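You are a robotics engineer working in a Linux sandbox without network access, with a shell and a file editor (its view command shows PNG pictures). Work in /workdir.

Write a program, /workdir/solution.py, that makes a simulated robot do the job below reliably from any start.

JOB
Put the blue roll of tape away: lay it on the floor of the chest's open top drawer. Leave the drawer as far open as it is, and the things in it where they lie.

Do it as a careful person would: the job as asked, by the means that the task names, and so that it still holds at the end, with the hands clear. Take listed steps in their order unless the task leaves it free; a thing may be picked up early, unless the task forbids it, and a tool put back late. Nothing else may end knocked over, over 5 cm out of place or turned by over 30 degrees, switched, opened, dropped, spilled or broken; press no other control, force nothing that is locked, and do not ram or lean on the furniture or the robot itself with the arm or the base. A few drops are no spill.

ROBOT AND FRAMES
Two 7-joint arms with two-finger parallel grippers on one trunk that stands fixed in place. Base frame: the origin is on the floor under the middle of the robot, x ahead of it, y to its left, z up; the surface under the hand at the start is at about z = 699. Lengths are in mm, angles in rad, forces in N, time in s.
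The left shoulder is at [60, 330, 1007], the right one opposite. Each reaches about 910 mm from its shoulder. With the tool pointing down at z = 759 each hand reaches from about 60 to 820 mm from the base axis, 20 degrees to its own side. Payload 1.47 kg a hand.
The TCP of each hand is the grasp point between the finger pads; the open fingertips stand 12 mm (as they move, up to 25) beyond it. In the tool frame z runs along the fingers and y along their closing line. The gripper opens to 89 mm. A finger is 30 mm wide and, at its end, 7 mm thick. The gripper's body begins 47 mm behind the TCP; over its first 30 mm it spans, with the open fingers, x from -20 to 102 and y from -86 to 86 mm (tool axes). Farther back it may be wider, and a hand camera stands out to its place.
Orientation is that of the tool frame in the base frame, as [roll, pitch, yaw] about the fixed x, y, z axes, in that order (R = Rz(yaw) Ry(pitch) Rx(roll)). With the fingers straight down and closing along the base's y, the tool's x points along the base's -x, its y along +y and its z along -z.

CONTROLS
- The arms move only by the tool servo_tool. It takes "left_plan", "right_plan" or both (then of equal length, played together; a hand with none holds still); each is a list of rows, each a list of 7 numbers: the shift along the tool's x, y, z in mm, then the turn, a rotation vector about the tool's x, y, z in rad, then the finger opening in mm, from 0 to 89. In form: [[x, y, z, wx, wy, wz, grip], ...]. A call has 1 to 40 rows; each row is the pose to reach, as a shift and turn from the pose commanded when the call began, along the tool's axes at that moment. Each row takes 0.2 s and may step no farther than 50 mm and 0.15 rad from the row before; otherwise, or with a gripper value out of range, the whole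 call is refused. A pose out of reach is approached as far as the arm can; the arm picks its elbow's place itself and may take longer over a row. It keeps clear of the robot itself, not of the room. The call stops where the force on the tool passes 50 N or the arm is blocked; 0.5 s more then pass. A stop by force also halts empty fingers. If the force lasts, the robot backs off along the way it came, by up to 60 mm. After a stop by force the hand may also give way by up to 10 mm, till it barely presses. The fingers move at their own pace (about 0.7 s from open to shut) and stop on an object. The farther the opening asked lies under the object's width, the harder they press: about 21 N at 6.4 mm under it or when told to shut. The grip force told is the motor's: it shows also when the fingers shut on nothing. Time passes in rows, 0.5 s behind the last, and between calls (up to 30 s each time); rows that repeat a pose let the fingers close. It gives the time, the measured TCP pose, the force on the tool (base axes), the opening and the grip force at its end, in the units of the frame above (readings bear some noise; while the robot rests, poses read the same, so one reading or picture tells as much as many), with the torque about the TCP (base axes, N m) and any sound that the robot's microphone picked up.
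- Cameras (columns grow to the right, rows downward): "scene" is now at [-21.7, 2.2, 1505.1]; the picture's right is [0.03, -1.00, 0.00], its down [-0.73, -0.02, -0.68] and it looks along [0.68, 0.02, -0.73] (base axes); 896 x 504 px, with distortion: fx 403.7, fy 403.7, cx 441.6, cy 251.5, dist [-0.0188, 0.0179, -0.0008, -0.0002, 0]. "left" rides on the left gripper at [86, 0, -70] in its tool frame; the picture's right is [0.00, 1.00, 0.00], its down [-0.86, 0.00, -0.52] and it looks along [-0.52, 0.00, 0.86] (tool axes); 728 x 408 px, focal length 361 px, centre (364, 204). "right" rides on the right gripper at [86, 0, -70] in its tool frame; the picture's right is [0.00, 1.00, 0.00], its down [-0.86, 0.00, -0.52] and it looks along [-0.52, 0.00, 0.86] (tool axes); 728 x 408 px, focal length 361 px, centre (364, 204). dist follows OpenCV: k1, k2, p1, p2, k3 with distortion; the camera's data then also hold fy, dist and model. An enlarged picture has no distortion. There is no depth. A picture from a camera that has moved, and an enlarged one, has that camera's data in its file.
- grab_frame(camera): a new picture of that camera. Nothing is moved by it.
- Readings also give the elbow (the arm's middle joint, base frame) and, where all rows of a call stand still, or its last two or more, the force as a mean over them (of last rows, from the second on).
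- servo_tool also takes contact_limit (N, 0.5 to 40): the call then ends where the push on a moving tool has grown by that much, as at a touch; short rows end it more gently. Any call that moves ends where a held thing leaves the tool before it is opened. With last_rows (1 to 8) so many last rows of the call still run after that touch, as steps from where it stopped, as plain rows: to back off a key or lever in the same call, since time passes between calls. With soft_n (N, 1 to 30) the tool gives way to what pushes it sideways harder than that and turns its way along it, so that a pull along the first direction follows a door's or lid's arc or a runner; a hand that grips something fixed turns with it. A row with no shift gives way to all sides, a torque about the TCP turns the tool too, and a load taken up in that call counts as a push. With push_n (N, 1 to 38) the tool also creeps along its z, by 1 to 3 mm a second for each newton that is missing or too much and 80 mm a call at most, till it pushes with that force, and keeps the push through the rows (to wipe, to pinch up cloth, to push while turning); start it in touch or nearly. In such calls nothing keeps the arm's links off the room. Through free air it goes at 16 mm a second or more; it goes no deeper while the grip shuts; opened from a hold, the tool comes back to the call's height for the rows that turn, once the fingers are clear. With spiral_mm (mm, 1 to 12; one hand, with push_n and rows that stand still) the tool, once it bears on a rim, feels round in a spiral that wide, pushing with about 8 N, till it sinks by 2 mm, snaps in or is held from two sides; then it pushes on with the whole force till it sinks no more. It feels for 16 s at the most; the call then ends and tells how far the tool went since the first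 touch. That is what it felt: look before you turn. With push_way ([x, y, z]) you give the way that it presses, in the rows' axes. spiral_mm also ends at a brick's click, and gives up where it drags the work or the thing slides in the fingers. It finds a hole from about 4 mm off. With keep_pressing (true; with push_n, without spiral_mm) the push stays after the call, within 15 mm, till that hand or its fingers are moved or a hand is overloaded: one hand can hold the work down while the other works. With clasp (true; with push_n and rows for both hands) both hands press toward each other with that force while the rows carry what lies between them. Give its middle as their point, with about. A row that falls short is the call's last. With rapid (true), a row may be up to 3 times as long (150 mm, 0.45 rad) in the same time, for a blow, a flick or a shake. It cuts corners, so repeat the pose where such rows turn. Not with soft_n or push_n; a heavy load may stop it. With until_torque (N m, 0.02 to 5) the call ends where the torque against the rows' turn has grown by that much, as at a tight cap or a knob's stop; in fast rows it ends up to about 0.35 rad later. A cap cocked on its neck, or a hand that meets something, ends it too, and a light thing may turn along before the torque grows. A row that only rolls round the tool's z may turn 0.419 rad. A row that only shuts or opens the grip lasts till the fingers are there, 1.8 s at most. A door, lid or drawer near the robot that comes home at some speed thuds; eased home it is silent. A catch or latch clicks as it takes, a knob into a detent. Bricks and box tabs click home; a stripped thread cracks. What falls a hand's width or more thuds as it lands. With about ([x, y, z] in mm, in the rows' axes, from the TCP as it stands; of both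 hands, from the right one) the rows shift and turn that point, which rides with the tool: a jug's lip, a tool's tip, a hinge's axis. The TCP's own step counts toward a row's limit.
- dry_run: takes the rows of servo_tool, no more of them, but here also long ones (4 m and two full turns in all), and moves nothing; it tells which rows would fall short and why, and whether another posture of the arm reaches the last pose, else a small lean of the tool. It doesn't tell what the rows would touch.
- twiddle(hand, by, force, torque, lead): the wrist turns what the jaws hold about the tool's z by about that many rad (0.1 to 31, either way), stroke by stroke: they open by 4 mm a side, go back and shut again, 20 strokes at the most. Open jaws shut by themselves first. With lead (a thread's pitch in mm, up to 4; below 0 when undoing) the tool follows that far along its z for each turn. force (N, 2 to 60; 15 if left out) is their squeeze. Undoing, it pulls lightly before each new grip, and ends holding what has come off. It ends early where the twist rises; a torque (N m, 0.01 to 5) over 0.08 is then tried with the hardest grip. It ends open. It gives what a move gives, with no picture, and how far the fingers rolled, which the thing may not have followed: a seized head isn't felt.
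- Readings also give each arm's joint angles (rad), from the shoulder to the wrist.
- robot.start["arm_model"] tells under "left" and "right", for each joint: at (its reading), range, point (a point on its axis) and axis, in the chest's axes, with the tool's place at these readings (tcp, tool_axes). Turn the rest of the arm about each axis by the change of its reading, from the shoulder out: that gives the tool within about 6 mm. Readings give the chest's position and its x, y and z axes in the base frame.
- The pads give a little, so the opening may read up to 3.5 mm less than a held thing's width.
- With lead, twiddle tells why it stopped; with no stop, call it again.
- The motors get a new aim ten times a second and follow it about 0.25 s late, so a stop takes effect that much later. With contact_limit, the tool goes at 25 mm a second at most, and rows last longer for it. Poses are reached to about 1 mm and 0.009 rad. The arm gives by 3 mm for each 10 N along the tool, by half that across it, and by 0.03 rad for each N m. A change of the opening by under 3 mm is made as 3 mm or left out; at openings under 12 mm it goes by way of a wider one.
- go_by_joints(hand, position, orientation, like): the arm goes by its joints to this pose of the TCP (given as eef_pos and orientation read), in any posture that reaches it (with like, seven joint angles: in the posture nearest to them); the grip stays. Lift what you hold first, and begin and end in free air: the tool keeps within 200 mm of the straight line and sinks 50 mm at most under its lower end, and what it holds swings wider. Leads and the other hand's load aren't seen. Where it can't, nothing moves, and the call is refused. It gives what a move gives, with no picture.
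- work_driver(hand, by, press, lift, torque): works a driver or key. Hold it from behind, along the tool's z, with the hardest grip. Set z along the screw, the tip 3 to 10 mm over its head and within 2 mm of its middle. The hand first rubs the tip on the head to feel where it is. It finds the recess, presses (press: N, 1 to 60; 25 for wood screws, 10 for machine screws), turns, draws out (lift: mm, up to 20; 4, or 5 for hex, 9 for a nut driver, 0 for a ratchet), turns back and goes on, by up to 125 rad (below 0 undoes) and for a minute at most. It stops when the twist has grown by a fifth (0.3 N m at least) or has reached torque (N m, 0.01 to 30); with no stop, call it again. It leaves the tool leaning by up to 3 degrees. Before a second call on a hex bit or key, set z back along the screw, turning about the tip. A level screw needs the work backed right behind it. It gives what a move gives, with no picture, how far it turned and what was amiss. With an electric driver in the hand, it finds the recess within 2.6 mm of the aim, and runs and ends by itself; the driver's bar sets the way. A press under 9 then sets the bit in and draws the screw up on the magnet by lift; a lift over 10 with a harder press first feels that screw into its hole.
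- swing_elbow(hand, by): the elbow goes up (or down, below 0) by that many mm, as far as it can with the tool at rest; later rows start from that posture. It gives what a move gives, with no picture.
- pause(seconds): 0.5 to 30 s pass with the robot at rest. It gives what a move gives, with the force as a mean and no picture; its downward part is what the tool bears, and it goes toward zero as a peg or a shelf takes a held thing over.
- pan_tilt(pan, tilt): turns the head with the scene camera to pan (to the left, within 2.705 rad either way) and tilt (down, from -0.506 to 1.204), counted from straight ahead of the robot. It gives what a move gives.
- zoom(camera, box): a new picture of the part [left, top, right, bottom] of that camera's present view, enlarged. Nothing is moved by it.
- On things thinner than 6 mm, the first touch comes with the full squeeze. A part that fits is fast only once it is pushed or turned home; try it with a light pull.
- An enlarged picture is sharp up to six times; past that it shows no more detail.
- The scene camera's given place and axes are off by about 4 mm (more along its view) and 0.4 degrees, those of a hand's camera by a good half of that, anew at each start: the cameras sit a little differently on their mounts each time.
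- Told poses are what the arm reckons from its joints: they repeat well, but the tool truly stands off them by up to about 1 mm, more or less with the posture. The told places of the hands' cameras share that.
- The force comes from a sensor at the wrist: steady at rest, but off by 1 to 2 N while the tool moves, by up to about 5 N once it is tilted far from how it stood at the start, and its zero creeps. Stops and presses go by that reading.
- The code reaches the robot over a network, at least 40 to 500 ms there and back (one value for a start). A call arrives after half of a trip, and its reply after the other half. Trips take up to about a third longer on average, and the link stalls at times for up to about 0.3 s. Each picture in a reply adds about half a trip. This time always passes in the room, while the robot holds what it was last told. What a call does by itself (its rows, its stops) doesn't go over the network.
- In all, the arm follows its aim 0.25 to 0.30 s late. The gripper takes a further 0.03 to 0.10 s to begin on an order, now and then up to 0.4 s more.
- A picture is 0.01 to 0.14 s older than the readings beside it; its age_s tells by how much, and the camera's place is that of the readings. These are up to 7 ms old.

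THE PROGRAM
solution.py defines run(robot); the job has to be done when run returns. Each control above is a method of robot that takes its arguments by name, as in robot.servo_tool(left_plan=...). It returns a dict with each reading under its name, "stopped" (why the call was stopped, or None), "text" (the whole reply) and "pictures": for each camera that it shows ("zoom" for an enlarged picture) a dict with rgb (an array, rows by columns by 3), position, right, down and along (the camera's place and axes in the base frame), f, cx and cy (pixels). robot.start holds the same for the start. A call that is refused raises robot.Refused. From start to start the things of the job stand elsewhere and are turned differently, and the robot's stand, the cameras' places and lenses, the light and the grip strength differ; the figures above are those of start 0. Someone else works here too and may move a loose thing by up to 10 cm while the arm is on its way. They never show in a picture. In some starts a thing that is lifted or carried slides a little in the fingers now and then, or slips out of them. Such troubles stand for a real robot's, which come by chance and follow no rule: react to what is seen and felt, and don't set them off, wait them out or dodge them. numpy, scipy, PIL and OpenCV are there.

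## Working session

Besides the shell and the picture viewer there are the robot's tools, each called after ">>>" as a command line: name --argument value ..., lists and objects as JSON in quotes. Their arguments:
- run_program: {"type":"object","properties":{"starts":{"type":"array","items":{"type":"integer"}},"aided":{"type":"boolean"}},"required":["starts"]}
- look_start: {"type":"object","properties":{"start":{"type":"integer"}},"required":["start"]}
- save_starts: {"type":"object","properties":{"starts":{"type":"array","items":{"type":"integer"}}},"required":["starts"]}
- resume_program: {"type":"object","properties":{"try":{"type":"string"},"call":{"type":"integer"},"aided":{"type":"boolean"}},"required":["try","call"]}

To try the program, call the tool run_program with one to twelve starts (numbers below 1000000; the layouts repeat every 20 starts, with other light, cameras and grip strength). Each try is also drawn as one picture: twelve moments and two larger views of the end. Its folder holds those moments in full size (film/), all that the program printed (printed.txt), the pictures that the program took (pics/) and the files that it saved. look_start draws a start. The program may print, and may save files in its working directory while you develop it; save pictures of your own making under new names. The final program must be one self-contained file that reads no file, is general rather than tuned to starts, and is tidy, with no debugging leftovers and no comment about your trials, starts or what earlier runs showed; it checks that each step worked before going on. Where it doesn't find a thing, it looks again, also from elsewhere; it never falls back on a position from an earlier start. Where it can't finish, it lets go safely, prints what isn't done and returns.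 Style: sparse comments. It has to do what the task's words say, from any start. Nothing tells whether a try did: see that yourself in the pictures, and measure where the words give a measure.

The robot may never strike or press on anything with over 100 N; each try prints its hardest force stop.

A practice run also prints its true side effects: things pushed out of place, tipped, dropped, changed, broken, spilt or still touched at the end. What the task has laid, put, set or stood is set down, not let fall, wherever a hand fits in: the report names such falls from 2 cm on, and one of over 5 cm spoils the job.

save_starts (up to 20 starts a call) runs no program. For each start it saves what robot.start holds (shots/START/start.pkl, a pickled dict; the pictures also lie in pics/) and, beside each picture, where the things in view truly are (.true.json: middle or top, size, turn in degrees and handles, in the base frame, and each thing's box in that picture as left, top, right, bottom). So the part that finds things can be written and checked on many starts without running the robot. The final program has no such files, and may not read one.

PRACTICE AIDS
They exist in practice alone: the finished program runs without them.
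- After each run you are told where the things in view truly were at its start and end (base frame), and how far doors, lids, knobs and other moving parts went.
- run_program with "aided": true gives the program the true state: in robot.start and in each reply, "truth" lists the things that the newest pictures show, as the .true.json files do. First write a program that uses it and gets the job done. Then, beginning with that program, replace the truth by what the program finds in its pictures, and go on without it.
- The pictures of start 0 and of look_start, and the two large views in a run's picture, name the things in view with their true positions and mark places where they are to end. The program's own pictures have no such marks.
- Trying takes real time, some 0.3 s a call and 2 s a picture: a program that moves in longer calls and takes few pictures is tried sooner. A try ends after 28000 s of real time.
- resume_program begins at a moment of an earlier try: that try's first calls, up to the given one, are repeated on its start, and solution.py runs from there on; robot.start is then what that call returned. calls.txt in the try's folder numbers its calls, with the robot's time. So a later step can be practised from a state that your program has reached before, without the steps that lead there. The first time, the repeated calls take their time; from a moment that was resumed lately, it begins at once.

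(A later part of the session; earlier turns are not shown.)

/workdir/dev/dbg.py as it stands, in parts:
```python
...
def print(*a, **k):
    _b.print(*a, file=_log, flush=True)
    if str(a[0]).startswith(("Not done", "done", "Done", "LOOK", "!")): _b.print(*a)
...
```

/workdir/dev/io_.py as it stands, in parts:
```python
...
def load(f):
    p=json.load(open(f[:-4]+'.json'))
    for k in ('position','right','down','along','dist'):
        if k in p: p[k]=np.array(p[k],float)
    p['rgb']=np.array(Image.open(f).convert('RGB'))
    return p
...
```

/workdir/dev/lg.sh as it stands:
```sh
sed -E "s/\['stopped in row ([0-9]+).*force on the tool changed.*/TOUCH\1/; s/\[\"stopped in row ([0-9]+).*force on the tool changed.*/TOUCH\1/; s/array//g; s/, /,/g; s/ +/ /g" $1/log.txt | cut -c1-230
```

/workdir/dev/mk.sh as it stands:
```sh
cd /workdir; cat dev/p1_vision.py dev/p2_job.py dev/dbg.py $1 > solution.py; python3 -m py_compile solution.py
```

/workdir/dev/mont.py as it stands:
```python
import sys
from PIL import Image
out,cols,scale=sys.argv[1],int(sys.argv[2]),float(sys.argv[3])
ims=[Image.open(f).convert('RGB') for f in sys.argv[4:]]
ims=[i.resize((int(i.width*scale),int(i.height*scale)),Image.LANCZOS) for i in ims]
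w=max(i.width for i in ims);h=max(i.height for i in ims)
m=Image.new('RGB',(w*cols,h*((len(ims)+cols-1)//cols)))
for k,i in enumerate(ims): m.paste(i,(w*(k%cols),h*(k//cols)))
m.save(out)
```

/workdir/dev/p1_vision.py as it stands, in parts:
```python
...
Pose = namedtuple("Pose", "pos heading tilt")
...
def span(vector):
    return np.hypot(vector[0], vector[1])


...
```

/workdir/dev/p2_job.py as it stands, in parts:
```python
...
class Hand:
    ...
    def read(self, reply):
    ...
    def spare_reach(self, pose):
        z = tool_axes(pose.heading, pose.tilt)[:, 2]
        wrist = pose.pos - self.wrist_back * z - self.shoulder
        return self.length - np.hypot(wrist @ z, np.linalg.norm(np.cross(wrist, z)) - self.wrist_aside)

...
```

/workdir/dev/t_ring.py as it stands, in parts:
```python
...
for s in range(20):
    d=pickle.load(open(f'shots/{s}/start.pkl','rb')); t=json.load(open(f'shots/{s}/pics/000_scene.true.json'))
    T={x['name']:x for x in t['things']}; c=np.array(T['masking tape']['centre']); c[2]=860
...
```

```bash
cd /workdir && for s in 13 14 16; do echo "=== $s"; sh dev/lg.sh runs/006_start$s | grep -v -E "^ t=.*spare [0-9]+ $" | grep -v "^ plan"; done
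```

```text
=== 13
search (([902.2,232.3,870.1]),None,0.8)
 TRUE [919.0,230.0,872.0] tilt 0 [860.0,885.0]
rough -91.6 [ 550. 712. -307. 127.] 472.76294
 TRUE [919.0,230.0,872.0] tilt 0 [860.0,885.0]
 TRUE [919.0,230.0,872.0] tilt 0 [860.0,885.0]
drawer -90.2 [ 545.5 717.3 803.2 838.9 -293.7 240.3] ([67,73,73,47],0.27)
 TRUE [919.0,230.0,872.0] tilt 0 [860.0,885.0]
relocate (([916.1,228.4,860.7]),([-232., 915., 861.]),1.0)
 nearer 1 40 -15.0 14
 TRUE [919.0,230.0,872.0] tilt 0 [860.0,885.0]
hover (([916.2,228.4,859.9]),([-232., 915., 860.]),0.91)
 t=24 left n=16 to [894. 190. 881.] [-22. 40.] err [0. 0.3 5.2] w 52.0 F [0.1,0.6,0.7] q [0.3,1.1,-0.2,0.8,0.6,0.6,-0.6] el 1085 spare 17 TOUCH14
 gripped 22.4 24.4 top 855.8 [0.0,0.3,0.4] 28.3
 TRUE [918.0,230.0,901.0] tilt 0 [888.0,914.0]
 TRUE [782.0,229.0,900.0] tilt 0 [888.0,913.0]
 t=36 left n=21 to [760. 191. 881.] [-22. 40.] err [ 0.8 -0.1 10.3] w 22.4 F [0.1,0.4,0.7] q [0.3,0.6,-0.1,1.7,0.8,0.2,-0.9] el 1222 spare 148 TOUCH14
 set down at [ 1. -0.1 -0.2]
 TRUE [784.0,230.0,873.0] tilt 0 [860.0,886.0]
carry True
 TRUE [784.0,230.0,872.0] tilt 0 [860.0,885.0]
relocate (([781. ,228.5,861.4]),([-231., 780., 861.]),1.0)
 TRUE [784.0,230.0,872.0] tilt 0 [860.0,885.0]
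hover (([781.4,228.3,860. ]),([-231., 781., 860.]),0.91)
 t=48 left n=8 to [772. 184. 895.] [-8. 15.] err [-1.4 0.1 15.8] w 50.0 F [0.1,0.2,0.8] q [0.5,0.8,-0.4,1.2,0.3,1.0,-0.1] el 1177 spare 50 TOUCH7
 TRUE [800.0,164.0,872.0] tilt 0 [860.0,885.0]
relocate (([796.6,163.1,861.4]),([-166., 796., 861.]),1.0)
 TRUE [800.0,164.0,872.0] tilt 0 [860.0,885.0]
hover (([797.4,162.5,859.9]),([-165., 797., 860.]),0.91)
 t=63 left n=16 to [785. 120. 880.] [-12. 15.] err [-0.3 -0.3 6.5] w 50.0 F [-0.1,0.3,0.9] q [0.5,1.0,-0.4,0.9,0.3,1.0,-0.1] el 1131 spare 23 TOUCH12
 gripped 20.1 22.3 top 856.2 [-0.1,0.3,0.3] 27.8
 TRUE [798.0,162.0,900.0] tilt 0 [887.0,913.0]
 TRUE [632.0,164.0,902.0] tilt 0 [889.0,915.0]
 t=82 left n=21 to [646. 166. 720.] [-90. 15.] err [ 0.2 -0.7 10.4] w 20.1 F [0.3,0.2,0.2] q [0.2,0.8,-0.0,1.7,0.4,0.7,-1.7] el 1181 spare 128 TOUCH14
 set down at [ 1. -1. 0.9]
 TRUE [691.0,163.0,712.0] tilt 1 [699.0,726.0]
carry True
 TRUE [690.0,163.0,712.0] tilt 0 [699.0,724.0]
relocate (([686.8,161.4,698.4]),([-164., 686., 698.]),1.0)
done
=== 14
search (([907.9,183.7,856.6]),None,0.86)
 TRUE [923.0,178.0,872.0] tilt 0 [860.0,885.0]
rough -89.8 [ 556. 715. -290. 194.] 487.19855
 TRUE [923.0,178.0,872.0] tilt 0 [860.0,885.0]
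 TRUE [923.0,178.0,872.0] tilt 0 [860.0,885.0]
drawer -89.91 [ 548.6 720.4 801. 838.4 -296.1 245.9] ([72,81,81,48],0.28)
 TRUE [923.0,178.0,872.0] tilt 0 [860.0,885.0]
relocate (([921.7,180.3,859.8]),([-179., 922., 860.]),1.0)
 nearer 1 45 -15.0 14
 TRUE [878.0,219.0,872.0] tilt 0 [860.0,885.0]
hover (([877.4,220. ,859.5]),([-219., 878., 859.]),0.78)
 TRUE [878.0,219.0,872.0] tilt 0 [860.0,885.0]
relocate (([877.2,220.7,860.3]),([-219., 877., 860.]),1.0)
 TRUE [878.0,219.0,872.0] tilt 0 [860.0,885.0]
hover (([877.3,220.3,859.5]),([-219., 878., 860.]),0.91)
 t=29 left n=16 to [862. 178. 881.] [-13. 30.] err [-0.2 0.1 6.8] w 50.8 F [0.2,-0.3,1.0] q [0.4,1.1,-0.4,0.9,0.6,0.7,-0.3] el 1102 spare 20 TOUCH13
 gripped 22.0 23.5 top 856.8 [0.0,0.2,0.2] 27.5
 TRUE [878.0,221.0,901.0] tilt 0 [888.0,914.0]
 TRUE [635.0,149.0,898.0] tilt 5 [879.0,917.0]
 t=49 left n=21 to [648. 156. 720.] [-90. 30.] err [ 0.7 0.7 16.3] w 21.3 F [0.1,-0.1,0.2] q [0.2,0.8,-0.0,1.7,0.8,0.8,-2.0] el 1177 spare 131 TOUCH8
 set down at [0.8 0.1 6. ]
 TRUE [694.0,150.0,716.0] tilt 4 [698.0,734.0]
carry True
 TRUE [692.0,150.0,712.0] tilt 0 [699.0,724.0]
relocate (([690.6,153. ,698.8]),([-152., 691., 699.]),0.97)
done
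=== 16
search (([ 736.1,-675.1, 865.1]),None,0.78)
 TRUE [746.0,-674.0,872.0] tilt 0 [860.0,885.0]
rough -136.0 [ 610. 760. -148. 200.] 243.27896
 TRUE [746.0,-674.0,872.0] tilt 0 [860.0,885.0]
 TRUE [746.0,-674.0,872.0] tilt 0 [860.0,885.0]
drawer -135.03 [ 598.6 771.5 801.5 840.9 -142.7 407.3] ([58,49,55,58],0.28)
 TRUE [746.0,-674.0,872.0] tilt 0 [860.0,885.0]
relocate (([ 743.2,-676.7, 864. ]),([ -48.,1004., 864.]),1.0)
 TRUE [746.0,-674.0,872.0] tilt 0 [860.0,885.0]
hover (([ 744.5,-677. , 862.8]),([ -48.,1005., 863.]),0.92)
 t=25 right n=7 to [ 754. -633. 898.] [-17. 15.] err [-0.2 0.2 12.3] w 50.0 F [-0.2,0.0,1.1] q [-0.5,1.0,0.2,0.9,-0.1,1.1,-0.1] el 1135 spare 18 TOUCH7
 TRUE [791.0,-650.0,872.0] tilt 0 [860.0,885.0]
relocate (([ 788.5,-652.2, 863.9]),([ -97.,1019., 864.]),1.0)
 TRUE [791.0,-650.0,872.0] tilt 0 [860.0,885.0]
hover (([ 789.3,-652.3, 862.9]),([ -97.,1019., 863.]),0.92)
 gripped 21.2 23.1 top 855.0 [-0.6,0.7,0.7] 27.8
 TRUE [790.0,-652.0,901.0] tilt 0 [888.0,913.0]
 TRUE [524.0,-445.0,905.0] tilt 0 [892.0,918.0]
 t=66 right n=21 to [ 528. -460. 720.] [45. 25.] err [ 0.7 -0.3 8.6] w 21.2 F [0.3,-1.0,-0.8] q [-1.0,0.5,0.6,2.3,0.5,0.3,-1.7] el 1234 spare 275 TOUCH16
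 set down at [ 0.1 -0.9 -1. ]
 TRUE [565.0,-488.0,712.0] tilt 0 [699.0,725.0]
carry True
 TRUE [565.0,-488.0,712.0] tilt 0 [699.0,724.0]
relocate (([ 562.9,-490.6, 702.8]),([-52.,745.,703.]),0.89)
done
```

>>> run_program --starts '[17,19,25,28,29,31,32,33,34,36,53,54]' --aided true

```text
start 17: the program ran to its end; ended at 55 s after 30 calls; force stops 0; side effects: none; picture: runs/007_start17/film.png
truly, at the start (base frame, mm): masking tape middle [486.0, 692.0, 872.0], turned 122.0 degrees; top chest drawer inside top [710.0, 356.0, 699.0], turned -45.0 degrees; ink-blotted card middle [560.0, 532.0, 861.0], turned -43.0 degrees; ink pad middle [650.0, 622.0, 868.0], turned -45.0 degrees; index card middle [721.0, 438.0, 861.0], turned -40.0 degrees; pen middle [500.0, 378.0, 704.0], turned -31.0 degrees; pen middle [512.0, 613.0, 704.0], turned -42.0 degrees
truly, at the end (base frame, mm): masking tape middle [481.0, 501.0, 712.0], turned 33.0 degrees; top chest drawer inside top [710.0, 356.0, 699.0], turned -45.0 degrees; ink-blotted card middle [560.0, 532.0, 861.0], turned -43.0 degrees; ink pad middle [650.0, 622.0, 868.0], turned -45.0 degrees; index card middle [721.0, 438.0, 861.0], turned -40.0 degrees; pen middle [500.0, 378.0, 704.0], turned -31.0 degrees; pen middle [512.0, 613.0, 704.0], turned -42.0 degrees
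truly, parts that move: stapler arm turns from 0 (shut) to 9 (open) degrees: -0 at the start, -0 to -0 on the way, -0 at the end; top chest drawer slides from 0 (shut) to 373 (open) mm: 200 at the start, 200 to 200 on the way, 200 at the end
done

start 19: the program ran to its end; ended at 58 s after 32 calls; force stops 0; side effects: none; picture: runs/007_start19/film.png
truly, at the start (base frame, mm): masking tape middle [819.0, 385.0, 872.0], turned 34.0 degrees; top chest drawer inside top [754.0, -100.0, 699.0], turned -90.0 degrees
truly, at the end (base frame, mm): masking tape middle [693.0, 274.0, 712.0], turned -62.0 degrees; top chest drawer inside top [754.0, -100.0, 699.0], turned -90.0 degrees; ink-blotted card middle [772.0, 130.0, 861.0], turned -88.0 degrees; ink pad middle [900.0, 130.0, 868.0], turned -90.0 degrees; pen middle [796.0, 222.0, 704.0], turned -87.0 degrees; pen middle [621.0, 64.0, 704.0], turned -76.0 degrees
truly, parts that move: top chest drawer slides from 0 (shut) to 373 (open) mm: 200 at the start, 200 to 200 on the way, 200 at the end
done

start 25: the program ran to its end; ended at 57 s after 32 calls; force stops 0; side effects: none; picture: runs/007_start25/film.png
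truly, at the start (base frame, mm): masking tape middle [834.0, -553.0, 872.0], turned 95.0 degrees; top chest drawer inside top [463.0, -745.0, 699.0], turned -135.0 degrees
truly, at the end (base frame, mm): masking tape middle [701.0, -422.0, 712.0], turned 152.0 degrees; ink-blotted card middle [638.0, -595.0, 861.0], turned -133.0 degrees; ink pad middle [728.0, -685.0, 868.0], turned -135.0 degrees; index card middle [545.0, -756.0, 861.0], turned -130.0 degrees; pen middle [719.0, -547.0, 704.0], turned -132.0 degrees; pen middle [485.0, -535.0, 704.0], turned -121.0 degrees
truly, parts that move: top chest drawer slides from 0 (shut) to 373 (open) mm: 200 at the start, 200 to 200 on the way, 200 at the end
done

start 28: the program ran to its end; ended at 74 s after 36 calls; force stops 0; side effects: none; picture: runs/007_start28/film.png
truly, at the start (base frame, mm): masking tape middle [803.0, 565.0, 872.0], turned -150.0 degrees; top chest drawer inside top [754.0, 100.0, 699.0], turned -90.0 degrees; binder clip middle [670.0, 41.0, 708.0], turned -65.0 degrees; spray bottle middle [860.0, -20.0, 995.0], turned 180.0 degrees; top chest drawer middle [690.0, 100.0, 730.0], slid to 200.0 (shut 0.0, open 373.0); ink-blotted card middle [772.0, 330.0, 861.0], turned -88.0 degrees; index card middle [820.0, 150.0, 861.0], turned -85.0 degrees
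truly, at the end (base frame, mm): masking tape middle [692.0, 490.0, 712.0], turned -87.0 degrees; top chest drawer inside top [754.0, 100.0, 699.0], turned -90.0 degrees; ink-blotted card middle [772.0, 330.0, 861.0], turned -88.0 degrees; ink pad middle [900.0, 330.0, 868.0], turned -90.0 degrees; pen middle [796.0, 422.0, 704.0], turned -87.0 degrees; pen middle [621.0, 264.0, 704.0], turned -76.0 degrees; index card middle [820.0, 150.0, 861.0], turned -85.0 degrees
truly, parts that move: top chest drawer slides from 0 (shut) to 373 (open) mm: 200 at the start, 200 to 200 on the way, 200 at the end
done

start 29: the program ran to its end; ended at 70 s after 37 calls; force stops 0; side effects: none; picture: runs/007_start29/film.png
truly, at the start (base frame, mm): masking tape middle [445.0, 920.0, 872.0], turned 21.0 degrees; top chest drawer inside top [675.0, 462.0, 699.0], turned -45.0 degrees; ink-blotted card middle [525.0, 638.0, 861.0], turned -43.0 degrees
truly, at the end (base frame, mm): masking tape middle [354.0, 701.0, 712.0], turned 104.0 degrees; top chest drawer inside top [675.0, 462.0, 699.0], turned -45.0 degrees; ink-blotted card middle [525.0, 638.0, 861.0], turned -43.0 degrees; ink pad middle [615.0, 728.0, 868.0], turned -45.0 degrees; pen middle [477.0, 719.0, 704.0], turned -42.0 degrees; pen middle [465.0, 484.0, 704.0], turned -31.0 degrees
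truly, parts that move: top chest drawer slides from 0 (shut) to 373 (open) mm: 200 at the start, 200 to 200 on the way, 200 at the end
done

start 31: the program ran to its end; ended at 54 s after 31 calls; force stops 0; side effects: none; picture: runs/007_start31/film.png
truly, at the start (base frame, mm): masking tape middle [732.0, -487.0, 872.0], turned -122.0 degrees; top chest drawer inside top [392.0, -674.0, 699.0], turned -135.0 degrees; ink-blotted card middle [567.0, -524.0, 861.0], turned -133.0 degrees; index card middle [474.0, -686.0, 861.0], turned -130.0 degrees; ink pad middle [658.0, -615.0, 868.0], turned -135.0 degrees; spray bottle middle [382.0, -834.0, 995.0], turned 135.0 degrees; pen middle [414.0, -465.0, 704.0], turned -121.0 degrees; top chest drawer middle [347.0, -629.0, 730.0], slid to 200.0 (shut 0.0, open 373.0)
truly, at the end (base frame, mm): masking tape middle [613.0, -369.0, 712.0], turned -60.0 degrees; top chest drawer inside top [392.0, -674.0, 699.0], turned -135.0 degrees; ink-blotted card middle [567.0, -524.0, 861.0], turned -133.0 degrees; ink pad middle [658.0, -615.0, 868.0], turned -135.0 degrees; index card middle [474.0, -686.0, 861.0], turned -130.0 degrees; pen middle [414.0, -465.0, 704.0], turned -121.0 degrees; pen middle [649.0, -476.0, 704.0], turned -132.0 degrees
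truly, parts that move: top chest drawer slides from 0 (shut) to 373 (open) mm: 200 at the start, 200 to 200 on the way, 200 at the end; stapler arm turns from 0 (shut) to 9 (open) degrees: -0 at the start, -0 to -0 on the way, -0 at the end
done

start 32: the program ran to its end; ended at 107 s after 55 calls; force stops 0; side effects: none; picture: runs/007_start32/film.png
truly, at the start (base frame, mm): masking tape middle [933.0, 174.0, 872.0], turned -121.0 degrees; top chest drawer inside top [804.0, -250.0, 699.0], turned -90.0 degrees
truly, at the end (base frame, mm): masking tape middle [743.0, 86.0, 712.0], turned 171.0 degrees; top chest drawer inside top [804.0, -250.0, 699.0], turned -90.0 degrees; ink-blotted card middle [822.0, -20.0, 861.0], turned -88.0 degrees; ink pad middle [950.0, -20.0, 868.0], turned -90.0 degrees; pen middle [846.0, 72.0, 704.0], turned -87.0 degrees; pen middle [671.0, -86.0, 704.0], turned -76.0 degrees; index card middle [870.0, -200.0, 861.0], turned -85.0 degrees
truly, parts that move: top chest drawer slides from 0 (shut) to 373 (open) mm: 200 at the start, 200 to 200 on the way, 200 at the end
done

start 33: the program ran to its end; ended at 22 s after 14 calls; force stops 0; side effects: none; picture: runs/007_start33/film.png
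truly, at the start (base frame, mm): masking tape middle [919.0, 230.0, 872.0], turned 61.0 degrees; top chest drawer inside top [754.0, -200.0, 699.0], turned -90.0 degrees; ink-blotted card middle [772.0, 30.0, 861.0], turned -88.0 degrees; pen middle [621.0, -36.0, 704.0], turned -76.0 degrees; index card middle [820.0, -150.0, 861.0], turned -85.0 degrees
truly, at the end (base frame, mm): masking tape middle [963.0, 159.0, 872.0], turned 61.0 degrees; top chest drawer inside top [754.0, -200.0, 699.0], turned -90.0 degrees; lid middle [1080.0, 250.0, 1070.0], turned 0.0 degrees; water bottle middle [1080.0, 250.0, 966.0], turned 0.0 degrees; ink pad middle [900.0, 30.0, 868.0], turned -90.0 degrees; ink-blotted card middle [772.0, 30.0, 861.0], turned -88.0 degrees; rubber stamp middle [1060.0, 30.0, 899.0], turned -90.0 degrees; pen middle [796.0, 122.0, 704.0], turned -87.0 degrees
Not done: no grasp reaches both the roll and free floor in the drawer

start 34: the program ran to its end; ended at 94 s after 54 calls; force stops 0; side effects: none; picture: runs/007_start34/film.png
truly, at the start (base frame, mm): masking tape middle [923.0, 178.0, 872.0], turned 143.0 degrees; top chest drawer inside top [754.0, -200.0, 699.0], turned -90.0 degrees
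truly, at the end (base frame, mm): masking tape middle [695.0, 145.0, 712.0], turned 59.0 degrees; top chest drawer inside top [754.0, -200.0, 699.0], turned -90.0 degrees; ink-blotted card middle [772.0, 30.0, 861.0], turned -88.0 degrees; ink pad middle [900.0, 30.0, 868.0], turned -90.0 degrees; pen middle [796.0, 122.0, 704.0], turned -87.0 degrees; pen middle [621.0, -36.0, 704.0], turned -76.0 degrees; index card middle [820.0, -150.0, 861.0], turned -85.0 degrees
truly, parts that move: stapler arm turns from 0 (shut) to 9 (open) degrees: -0 at the start, -0 to -0 on the way, -0 at the end; top chest drawer slides from 0 (shut) to 373 (open) mm: 200 at the start, 200 to 200 on the way, 200 at the end
done

start 36: the program ran to its end; ended at 71 s after 41 calls; force stops 0; side effects: none; picture: runs/007_start36/film.png
truly, at the start (base frame, mm): masking tape middle [746.0, -674.0, 872.0], turned -173.0 degrees; top chest drawer inside top [321.0, -816.0, 699.0], turned -135.0 degrees; ink-blotted card middle [497.0, -666.0, 861.0], turned -133.0 degrees; ink pad middle [587.0, -756.0, 868.0], turned -135.0 degrees; index card middle [403.0, -827.0, 861.0], turned -130.0 degrees; pen middle [343.0, -606.0, 704.0], turned -121.0 degrees; pen middle [578.0, -618.0, 704.0], turned -132.0 degrees
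truly, at the end (base frame, mm): masking tape middle [557.0, -491.0, 712.0], turned -113.0 degrees; top chest drawer inside top [321.0, -816.0, 699.0], turned -135.0 degrees; ink-blotted card middle [497.0, -666.0, 861.0], turned -133.0 degrees; ink pad middle [587.0, -756.0, 868.0], turned -135.0 degrees; pen middle [578.0, -618.0, 704.0], turned -132.0 degrees; pen middle [343.0, -606.0, 704.0], turned -121.0 degrees; index card middle [403.0, -827.0, 861.0], turned -130.0 degrees
truly, parts that move: top chest drawer slides from 0 (shut) to 373 (open) mm: 200 at the start, 200 to 200 on the way, 200 at the end
done

start 53: the program ran to its end; ended at 70 s after 42 calls; force stops 0; side effects: none; picture: runs/007_start53/film.png
truly, at the start (base frame, mm): masking tape middle [919.0, 230.0, 872.0], turned 61.0 degrees; top chest drawer inside top [754.0, -200.0, 699.0], turned -90.0 degrees
truly, at the end (base frame, mm): masking tape middle [669.0, 138.0, 712.0], turned -28.0 degrees; top chest drawer inside top [754.0, -200.0, 699.0], turned -90.0 degrees; ink-blotted card middle [772.0, 30.0, 861.0], turned -88.0 degrees; ink pad middle [900.0, 30.0, 868.0], turned -90.0 degrees; pen middle [621.0, -36.0, 704.0], turned -76.0 degrees; pen middle [796.0, 122.0, 704.0], turned -87.0 degrees
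truly, parts that move: stapler arm turns from 0 (shut) to 9 (open) degrees: -0 at the start, -0 to -0 on the way, -0 at the end; top chest drawer slides from 0 (shut) to 373 (open) mm: 200 at the start, 200 to 200 on the way, 200 at the end
done

start 54: the program ran to its end; ended at 90 s after 51 calls; force stops 0; side effects: none; picture: runs/007_start54/film.png
truly, at the start (base frame, mm): masking tape middle [923.0, 178.0, 872.0], turned 143.0 degrees; top chest drawer inside top [754.0, -200.0, 699.0], turned -90.0 degrees
truly, at the end (base frame, mm): masking tape middle [690.0, 174.0, 712.0], turned 71.0 degrees; top chest drawer inside top [754.0, -200.0, 699.0], turned -90.0 degrees; ink-blotted card middle [772.0, 30.0, 861.0], turned -88.0 degrees; ink pad middle [900.0, 30.0, 868.0], turned -90.0 degrees; pen middle [796.0, 122.0, 704.0], turned -87.0 degrees
truly, parts that move: stapler arm turns from 0 (shut) to 9 (open) degrees: -0 at the start, -0 to -0 on the way, -0 at the end; top chest drawer slides from 0 (shut) to 373 (open) mm: 200 at the start, 200 to 200 on the way, 200 at the end
done
```

```bash
cd /workdir && for s in 33 32 34 53 54 28 29 36 19; do echo "=== $s"; sh dev/lg.sh runs/007_start$s | grep -v -E "^ t=.*spare [0-9]+ $" | grep -v "^ plan" | grep -v -E "TOUCH1[0-9]$|^rough|^drawer|^search" | uniq | cut -c1-150; done
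```

```text
=== 33
 TRUE [919.0,230.0,872.0] tilt 0 [860.0,885.0]
relocate (([917.7,230. ,863.7]),([-230., 918., 864.]),1.0)
 nearer 1 45 0.0 14
 TRUE [954.0,173.0,873.0] tilt 0 [860.0,885.0]
hover (([950.1,176. ,862.4]),([-176., 950., 862.]),1.0)
 TRUE [963.0,159.0,872.0] tilt 0 [860.0,885.0]
relocate (([960.9,159.2,863.7]),([-160., 961., 864.]),1.0)
Not done: no grasp reaches both the roll and free floor in the drawer
=== 32
 TRUE [933.0,174.0,872.0] tilt 0 [860.0,885.0]
relocate (([933. ,173.7,861.8]),([-178., 932., 862.]),1.0)
 nearer 1 55 -10.0 14
 TRUE [933.0,174.0,872.0] tilt 0 [860.0,885.0]
hover (([932.8,174. ,861.8]),([-178., 932., 862.]),0.89)
 gripped 23.7 26.9 top 856.6 [-0.4,0.4,0.0] 22.2
 TRUE [933.0,175.0,901.0] tilt 0 [888.0,914.0]
 TRUE [836.0,176.0,901.0] tilt 0 [889.0,914.0]
 set down at [ 1.2 0.6 -0.7]
 TRUE [837.0,176.0,873.0] tilt 0 [860.0,886.0]
carry True
 TRUE [837.0,175.0,872.0] tilt 0 [860.0,885.0]
relocate (([837.5,174.8,861.7]),([-179., 837., 862.]),1.0)
 TRUE [895.0,183.0,872.0] tilt 0 [860.0,885.0]
hover (([894.7,181.7,861.7]),([-186., 894., 862.]),0.77)
 TRUE [895.0,183.0,872.0] tilt 0 [860.0,885.0]
relocate (([894.4,182. ,862.1]),([-186., 894., 862.]),1.0)
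 TRUE [895.0,183.0,872.0] tilt 0 [860.0,885.0]
hover (([894.8,182.5,861.3]),([-187., 894., 861.]),0.91)
 gripped 22.0 23.9 top 856.1 [0.2,-0.5,0.5] 21.9
 TRUE [896.0,183.0,901.0] tilt 1 [888.0,915.0]
 TRUE [684.0,87.0,903.0] tilt 1 [890.0,916.0]
 t=92 left n=21 to [700. 94. 720.] [-90. 35.] err [-0.1 -0.4 15.7] w 21.6 F [-0.3,0.2,0.4] q [0.2,1.0,0.1,1.3,0.7,0.9,-1.9] el 1124 spare 72 TOUCH9
 set down at [0.5 0.5 5.7]
 TRUE [745.0,86.0,715.0] tilt 4 [698.0,733.0]
carry True
 TRUE [743.0,86.0,712.0] tilt 0 [699.0,724.0]
relocate (([744. , 86.1,701. ]),([-89.,744.,701.]),0.9)
done
=== 34
 TRUE [923.0,178.0,872.0] tilt 0 [860.0,885.0]
relocate (([923.5,178.2,860.6]),([-173., 924., 861.]),1.0)
 nearer 1 50 -5.0 14
 TRUE [923.0,178.0,872.0] tilt 0 [860.0,885.0]
hover (([923.4,178.7,858.6]),([-174., 924., 859.]),0.9)
 gripped 23.2 26.0 top 855.4 [0.5,0.4,0.3] 20.7
 TRUE [923.0,178.0,901.0] tilt 1 [888.0,915.0]
 TRUE [784.0,176.0,902.0] tilt 1 [888.0,915.0]
 set down at [ 1. -1. -0.4]
 TRUE [786.0,176.0,873.0] tilt 1 [860.0,886.0]
carry True
 TRUE [786.0,176.0,872.0] tilt 0 [860.0,885.0]
relocate (([786.3,176.4,859.7]),([-172., 787., 860.]),1.0)
 TRUE [859.0,207.0,873.0] tilt 0 [860.0,885.0]
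hover (([859. ,207.7,859. ]),([-203., 860., 859.]),0.61)
 TRUE [868.0,210.0,872.0] tilt 0 [860.0,885.0]
relocate (([867.6,210.8,860.1]),([-206., 869., 860.]),1.0)
 TRUE [868.0,210.0,872.0] tilt 0 [860.0,885.0]
hover (([867.9,211.1,858.9]),([-206., 869., 859.]),0.9)
 gripped 21.6 23.5 top 855.4 [0.2,-0.3,0.1] 20.0
 TRUE [869.0,210.0,901.0] tilt 0 [888.0,914.0]
 TRUE [636.0,146.0,900.0] tilt 1 [887.0,913.0]
 set down at [ 1.1 -0.7 -0.9]
 TRUE [695.0,145.0,712.0] tilt 0 [699.0,725.0]
carry True
 TRUE [695.0,145.0,712.0] tilt 0 [699.0,724.0]
relocate (([695.4,144.9,698. ]),([-141., 696., 698.]),0.88)
done
=== 53
 TRUE [919.0,230.0,872.0] tilt 0 [860.0,885.0]
relocate (([918.7,231.2,863.4]),([-231., 919., 863.]),1.0)
 nearer 1 45 0.0 14
 TRUE [919.0,230.0,872.0] tilt 0 [860.0,885.0]
hover (([918.4,231.5,861.7]),([-231., 919., 862.]),0.9)
 gripped 23.2 25.1 top 855.6 [-0.2,-0.3,-0.4] 27.3
 TRUE [918.0,231.0,902.0] tilt 0 [889.0,915.0]
 t=32 left n=8 to [774. 189. 922.] [-7. 45.] err [36.6 0.4 -3.2] w 0.0 F [0.3,-0.4,-0.2] q [0.6,0.8,-0.5,1.5,0.8,0.2,-0.5] el 1187 spare 112 ['stopped
carry False
 TRUE [879.0,227.0,872.0] tilt 0 [860.0,885.0]
relocate (([878.2,228. ,863.6]),([-228., 878., 864.]),1.0)
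 TRUE [879.0,227.0,872.0] tilt 0 [860.0,885.0]
hover (([878.6,228.5,861.5]),([-228., 879., 861.]),0.9)
 gripped 22.0 23.5 top 855.6 [-0.2,0.4,-0.2] 27.5
 TRUE [879.0,229.0,901.0] tilt 0 [889.0,914.0]
 TRUE [637.0,143.0,903.0] tilt 2 [888.0,919.0]
 t=59 left n=40 to [646. 150. 744.] [-90. 30.] err [-19.3 -0.5 74. ] w 0.0 F [-0.4,-0.2,-0.7] q [0.3,0.6,-0.2,1.8,0.8,0.9,-2.0] el 1225 spare 155 ['st
carry False
 TRUE [669.0,138.0,712.0] tilt 0 [699.0,724.0]
relocate (([669.6,137.9,700. ]),([-138., 670., 700.]),1.0)
done
=== 54
 TRUE [923.0,178.0,872.0] tilt 0 [860.0,885.0]
relocate (([918.6,176.5,865. ]),([-179., 918., 865.]),1.0)
 nearer 1 45 -10.0 14
 TRUE [923.0,178.0,872.0] tilt 0 [860.0,885.0]
hover (([918.6,176.8,864.1]),([-180., 918., 864.]),0.92)
 gripped 22.8 25.1 top 856.5 [0.9,0.4,2.0] 27.8
 TRUE [918.0,176.0,900.0] tilt 1 [887.0,914.0]
 TRUE [781.0,178.0,907.0] tilt 1 [893.0,921.0]
 t=39 left n=21 to [762. 138. 884.] [-20. 45.] err [0.2 0. 5.6] w 22.8 F [0.4,-0.1,0.1] q [0.6,0.7,-0.3,1.7,1.2,0.1,-1.1] el 1208 spare 149 TOUCH20
 set down at [ 0.8 0. -5.5]
 TRUE [783.0,177.0,873.0] tilt 1 [860.0,886.0]
carry True
 TRUE [782.0,177.0,872.0] tilt 0 [860.0,885.0]
relocate (([778.9,175.7,865.4]),([-178., 778., 865.]),1.0)
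 TRUE [782.0,177.0,872.0] tilt 0 [860.0,885.0]
hover (([780.2,175.5,864.6]),([-178., 780., 865.]),0.81)
 gripped 20.9 22.3 top 856.2 [0.3,0.0,0.0] 28.2
 TRUE [780.0,176.0,901.0] tilt 0 [888.0,914.0]
 TRUE [631.0,174.0,906.0] tilt 1 [893.0,919.0]
 set down at [ 0.3 0. -0.6]
 TRUE [690.0,174.0,712.0] tilt 0 [699.0,725.0]
carry True
 TRUE [690.0,174.0,712.0] tilt 0 [699.0,724.0]
relocate (([687.1,172.4,703.9]),([-175., 687., 704.]),1.0)
done
=== 28
 TRUE [803.0,565.0,872.0] tilt 0 [860.0,885.0]
relocate (([801.6,565.7,862.7]),([-567., 800., 863.]),1.0)
 TRUE [858.0,486.0,872.0] tilt 0 [860.0,885.0]
hover (([854.8,488.4,861.3]),([-490., 854., 861.]),0.67)
 TRUE [858.0,486.0,872.0] tilt 0 [860.0,885.0]
relocate (([855.7,486.4,862.2]),([-488., 855., 862.]),1.0)
 TRUE [858.0,486.0,872.0] tilt 0 [860.0,885.0]
hover (([856.1,486.3,861.7]),([-488., 855., 862.]),0.9)
 gripped 21.3 23.1 top 856.4 [0.0,0.5,-0.2] 26.7
 TRUE [856.0,484.0,901.0] tilt 1 [887.0,914.0]
 TRUE [633.0,490.0,903.0] tilt 0 [890.0,916.0]
 set down at [-0.2 0.6 1.2]
 TRUE [692.0,490.0,712.0] tilt 0 [699.0,725.0]
carry True
 TRUE [692.0,490.0,712.0] tilt 0 [699.0,724.0]
relocate (([690.8,491. ,702. ]),([-492., 690., 702.]),1.0)
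done
=== 29
 TRUE [445.0,920.0,872.0] tilt 0 [860.0,885.0]
relocate (([445.6,922.7,860.4]),([-332., 970., 860.]),1.0)
 TRUE [430.0,854.0,872.0] tilt 0 [860.0,885.0]
hover (([432.9,861.1,858.5]),([-297., 917., 859.]),0.72)
 TRUE [430.0,854.0,872.0] tilt 0 [860.0,885.0]
relocate (([431.5,857.6,859.9]),([-296., 913., 860.]),1.0)
 TRUE [430.0,854.0,872.0] tilt 0 [860.0,885.0]
hover (([431.5,855.8,858.7]),([-295., 912., 859.]),0.9)
 gripped 20.7 22.3 top 856.7 [0.9,0.0,-0.5] 28.3
 TRUE [432.0,856.0,901.0] tilt 1 [888.0,914.0]
 TRUE [313.0,659.0,902.0] tilt 1 [889.0,915.0]
 set down at [0.5 0.8 0.7]
 TRUE [354.0,701.0,712.0] tilt 1 [699.0,726.0]
carry True
 TRUE [354.0,701.0,712.0] tilt 0 [699.0,724.0]
relocate (([355.4,705. ,699.4]),([-243., 751., 699.]),0.86)
done
=== 36
 TRUE [746.0,-674.0,872.0] tilt 0 [860.0,885.0]
relocate (([ 744.2,-672.8, 862.6]),([ -46.,1002., 863.]),1.0)
 TRUE [789.0,-620.0,872.0] tilt 0 [860.0,885.0]
hover (([ 788.3,-620. , 862.9]),([-115., 996., 863.]),1.0)
 TRUE [789.0,-620.0,872.0] tilt 0 [860.0,885.0]
relocate (([ 787. ,-618.8, 863.1]),([-114., 995., 863.]),1.0)
 TRUE [789.0,-620.0,872.0] tilt 0 [860.0,885.0]
hover (([ 788.2,-619.7, 862.9]),([-115., 996., 863.]),0.92)
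 gripped 21.6 22.7 top 855.8 [-0.2,0.9,0.5] 23.1
 TRUE [788.0,-619.0,900.0] tilt 0 [888.0,913.0]
 TRUE [517.0,-450.0,906.0] tilt 0 [893.0,918.0]
 set down at [ 0.3 0.9 -1.3]
 TRUE [558.0,-490.0,712.0] tilt 1 [699.0,726.0]
carry True
 TRUE [557.0,-491.0,712.0] tilt 0 [699.0,724.0]
relocate (([ 555.4,-489.7, 702.2]),([-43.,739.,702.]),1.0)
done
=== 19
 TRUE [819.0,385.0,872.0] tilt 0 [860.0,885.0]
relocate (([818.1,387.4,861.8]),([-386., 819., 862.]),1.0)
 TRUE [819.0,385.0,872.0] tilt 0 [860.0,885.0]
hover (([818.2,387.5,861.3]),([-386., 819., 861.]),0.91)
 gripped 20.8 22.3 top 856.8 [-0.2,-0.5,0.4] 27.6
 TRUE [819.0,387.0,900.0] tilt 1 [887.0,914.0]
 TRUE [633.0,275.0,899.0] tilt 2 [884.0,914.0]
 t=46 left n=21 to [648. 279. 719.] [-90. 15.] err [ 0.6 0.2 15.4] w 20.8 F [-0.4,-0.2,0.6] q [-0.4,0.8,0.5,1.7,-0.1,0.7,-1.5] el 1178 spare 135 TOUCH
 set down at [ 0.5 -0.6 5.2]
 TRUE [694.0,275.0,714.0] tilt 2 [699.0,729.0]
carry True
 TRUE [693.0,274.0,712.0] tilt 0 [699.0,724.0]
relocate (([692.9,276.7,699.7]),([-275., 693., 700.]),0.94)
done
```

View /workdir/runs/007_start33/film.png

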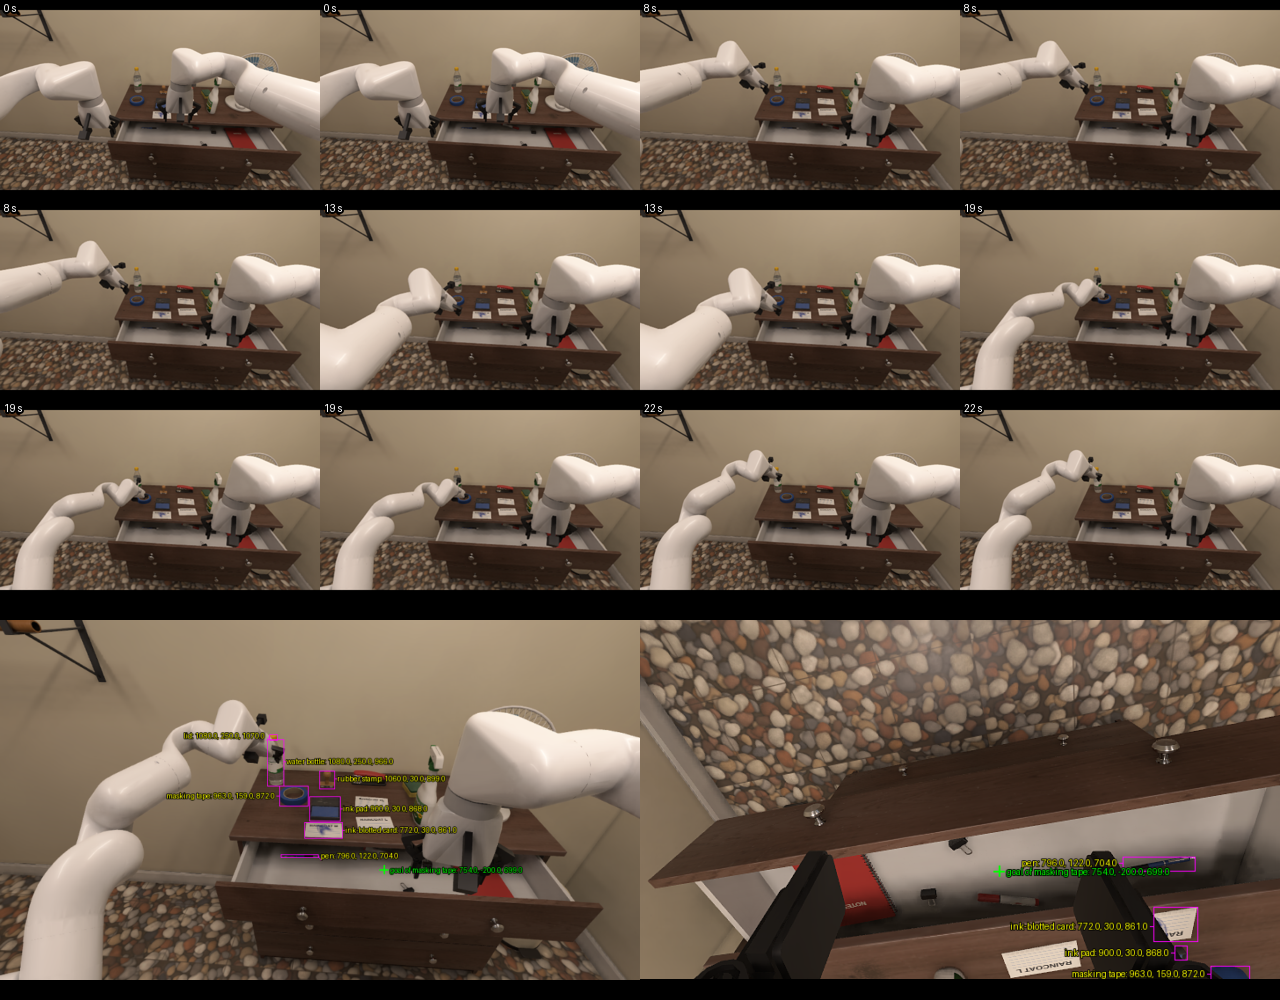

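```bash
cd /workdir && cat runs/007_start33/calls.txt | cut -c1-160; cat > dev/t_reach.py <<'E'
import pickle,sys,json,glob
sys.path.insert(0,'.')
import numpy as np
exec(open('dev/p1_vision.py').read()+open('dev/p2_job.py').read())
class R: pass
for s in range(20):
    r=R(); r.start=pickle.load(open(f'shots/{s}/start.pkl','rb'))
    hs=[Hand(r,'left'),Hand(r,'right')]
    tr=None
    for f in glob.glob(f'shots/{s}/pics/*.true.json'):
        d=json.load(open(f))
        for t in (d if isinstance(d,list) else d.get('things',[])):
            if t['name']=='masking tape': tr=np.array(t['centre'])
    if tr is not None: print(s,tr,[round(span(tr-h.shoulder)) for h in hs])
h=hs[0]
print(h.shoulder,h.length,h.wrist_back,h.wrist_aside)
for t in (45,50,55,58,60,65,70,75,80):
    T=np.radians(t)
    for hgt in (17,25):
        z=860+hgt+15*np.sin(T)+25*np.cos(T)
        d=1000
        while h.spare_reach(Pose(h.shoulder*(1,1,0)+(d,0,z),0,T))<3: d-=1
        print(t,hgt,'tcp',d,'corner',round(d+25*np.sin(T)-15*np.cos(T)),'box h',round(hgt+105*np.cos(T)-41*np.sin(T)),end=' | ')
    print()
E
python3 dev/t_reach.py; python3 -c "
import pickle,numpy as np
s=pickle.load(open('shots/13/start.pkl','rb'));m=s['arm_model']['left']
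for k in m: print(k,np.round(m[k],2).tolist())"
```

```text
1 2.2 s servo_tool
2 8.0 s servo_tool
3 9.3 s servo_tool
4 9.5 s grab_frame
5 11.3 s servo_tool
6 11.5 s grab_frame
7 13.2 s servo_tool
8 13.4 s grab_frame
9 16.5 s servo_tool
10 16.6 s grab_frame
11 18.8 s servo_tool
12 19.0 s grab_frame
13 21.1 s servo_tool
14 21.3 s grab_frame
0 [ 851. -398.  872.] [1075, 794]
1 [766. 203. 872.] [718, 885]
2 [917. 288. 872.] [858, 1057]
3 [819. 395. 872.] [762, 1050]
4 [777. 129. 872.] [745, 851]
5 [ 834. -553.  872.] [1174, 805]
6 [ 816. -428.  872.] [1071, 762]
7 [ 892. -270.  872.] [1026, 834]
8 [803. 565. 872.] [779, 1163]
9 [445. 920. 872.] [704, 1308]
10 [765. 401. 872.] [709, 1016]
11 [ 732. -487.  872.] [1058, 690]
12 [933. 174. 872.] [887, 1008]
13 [919. 230. 872.] [865, 1025]
14 [923. 178. 872.] [876, 1001]
15 [939. 223. 872.] [885, 1039]
16 [ 746. -674.  872.] [1216, 767]
17 [486. 692. 872.] [559, 1107]
18 [503. 561. 872.] [500, 995]
19 [819. 385. 872.] [761, 1043]
[  60.1  329.8 1007.2] 648.840550441943 246.76558 75.94716488249314
45 17 tcp 873 corner 880 box h 62 | 45 25 tcp 873 corner 880 box h 70 | 
50 17 tcp 883 corner 893 box h 53 | 50 25 tcp 883 corner 893 box h 61 | 
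55 17 tcp 891 corner 903 box h 44 | 55 25 tcp 891 corner 903 box h 52 | 
58 17 tcp 894 corner 907 box h 38 | 58 25 tcp 894 corner 907 box h 46 | 
60 17 tcp 895 corner 909 box h 34 | 60 25 tcp 896 corner 910 box h 42 | 
65 17 tcp 897 corner 913 box h 24 | 65 25 tcp 898 corner 914 box h 32 | 
70 17 tcp 896 corner 914 box h 14 | 70 25 tcp 897 corner 915 box h 22 | 
75 17 tcp 892 corner 912 box h 5 | 75 25 tcp 894 corner 914 box h 13 | 
80 17 tcp 886 corner 908 box h -5 | 80 25 tcp 887 corner 909 box h 3 | 
at [0.87, -0.61, -0.46, 2.09, -0.26, 1.61, -2.67]
range [[-3.05, 3.05], [-2.02, 2.06], [-3.05, 3.05], [-0.05, 3.16], [-3.05, 3.05], [-1.66, 3.11], [-3.05, 3.05]]
point [[60.0, 330.0, 0.0], [60.0, 330.0, 0.0], [-48.6, 457.9, 240.2], [-5.8, 443.6, 267.2], [305.7, 307.3, 354.9], [305.7, 307.3, 354.9], [373.5, 273.0, 257.9]]
axis [[0.0, 0.0, -1.0], [0.76, 0.65, 0.0], [0.37, -0.44, -0.82], [0.45, 0.86, -0.25], [-0.89, 0.45, -0.04], [0.45, 0.89, 0.0], [-0.0, -0.0, 1.0]]Traceback (most recent call last):
  File "<string>", line 4, in <module>
    for k in m: print(k,np.round(m[k],2).tolist())
                        ~~~~~~~~^^^^^^^^
    return _wrapfunc(a, 'round', decimals=decimals, out=out)
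    return _wrapit(obj, method, *args, **kwds)
    result = getattr(arr, method)(*args, **kwds)
numpy._core._exceptions._UFuncOutputCastingError: Cannot cast ufunc 'multiply' output from dtype('float64') to dtype('bool') with casting rule 'same_kind'
```

```bash
cd /workdir && ls runs/007_start33/pics | grep png | tail -8; python3 dev/mont.py /tmp/m.png 2 1 $(ls runs/007_start33/pics/*left.png | tail -4)
```

```text
000_right.png
000_scene.png
005_left.png
007_left.png
010_left.png
012_left.png
015_left.png
017_left.png
```

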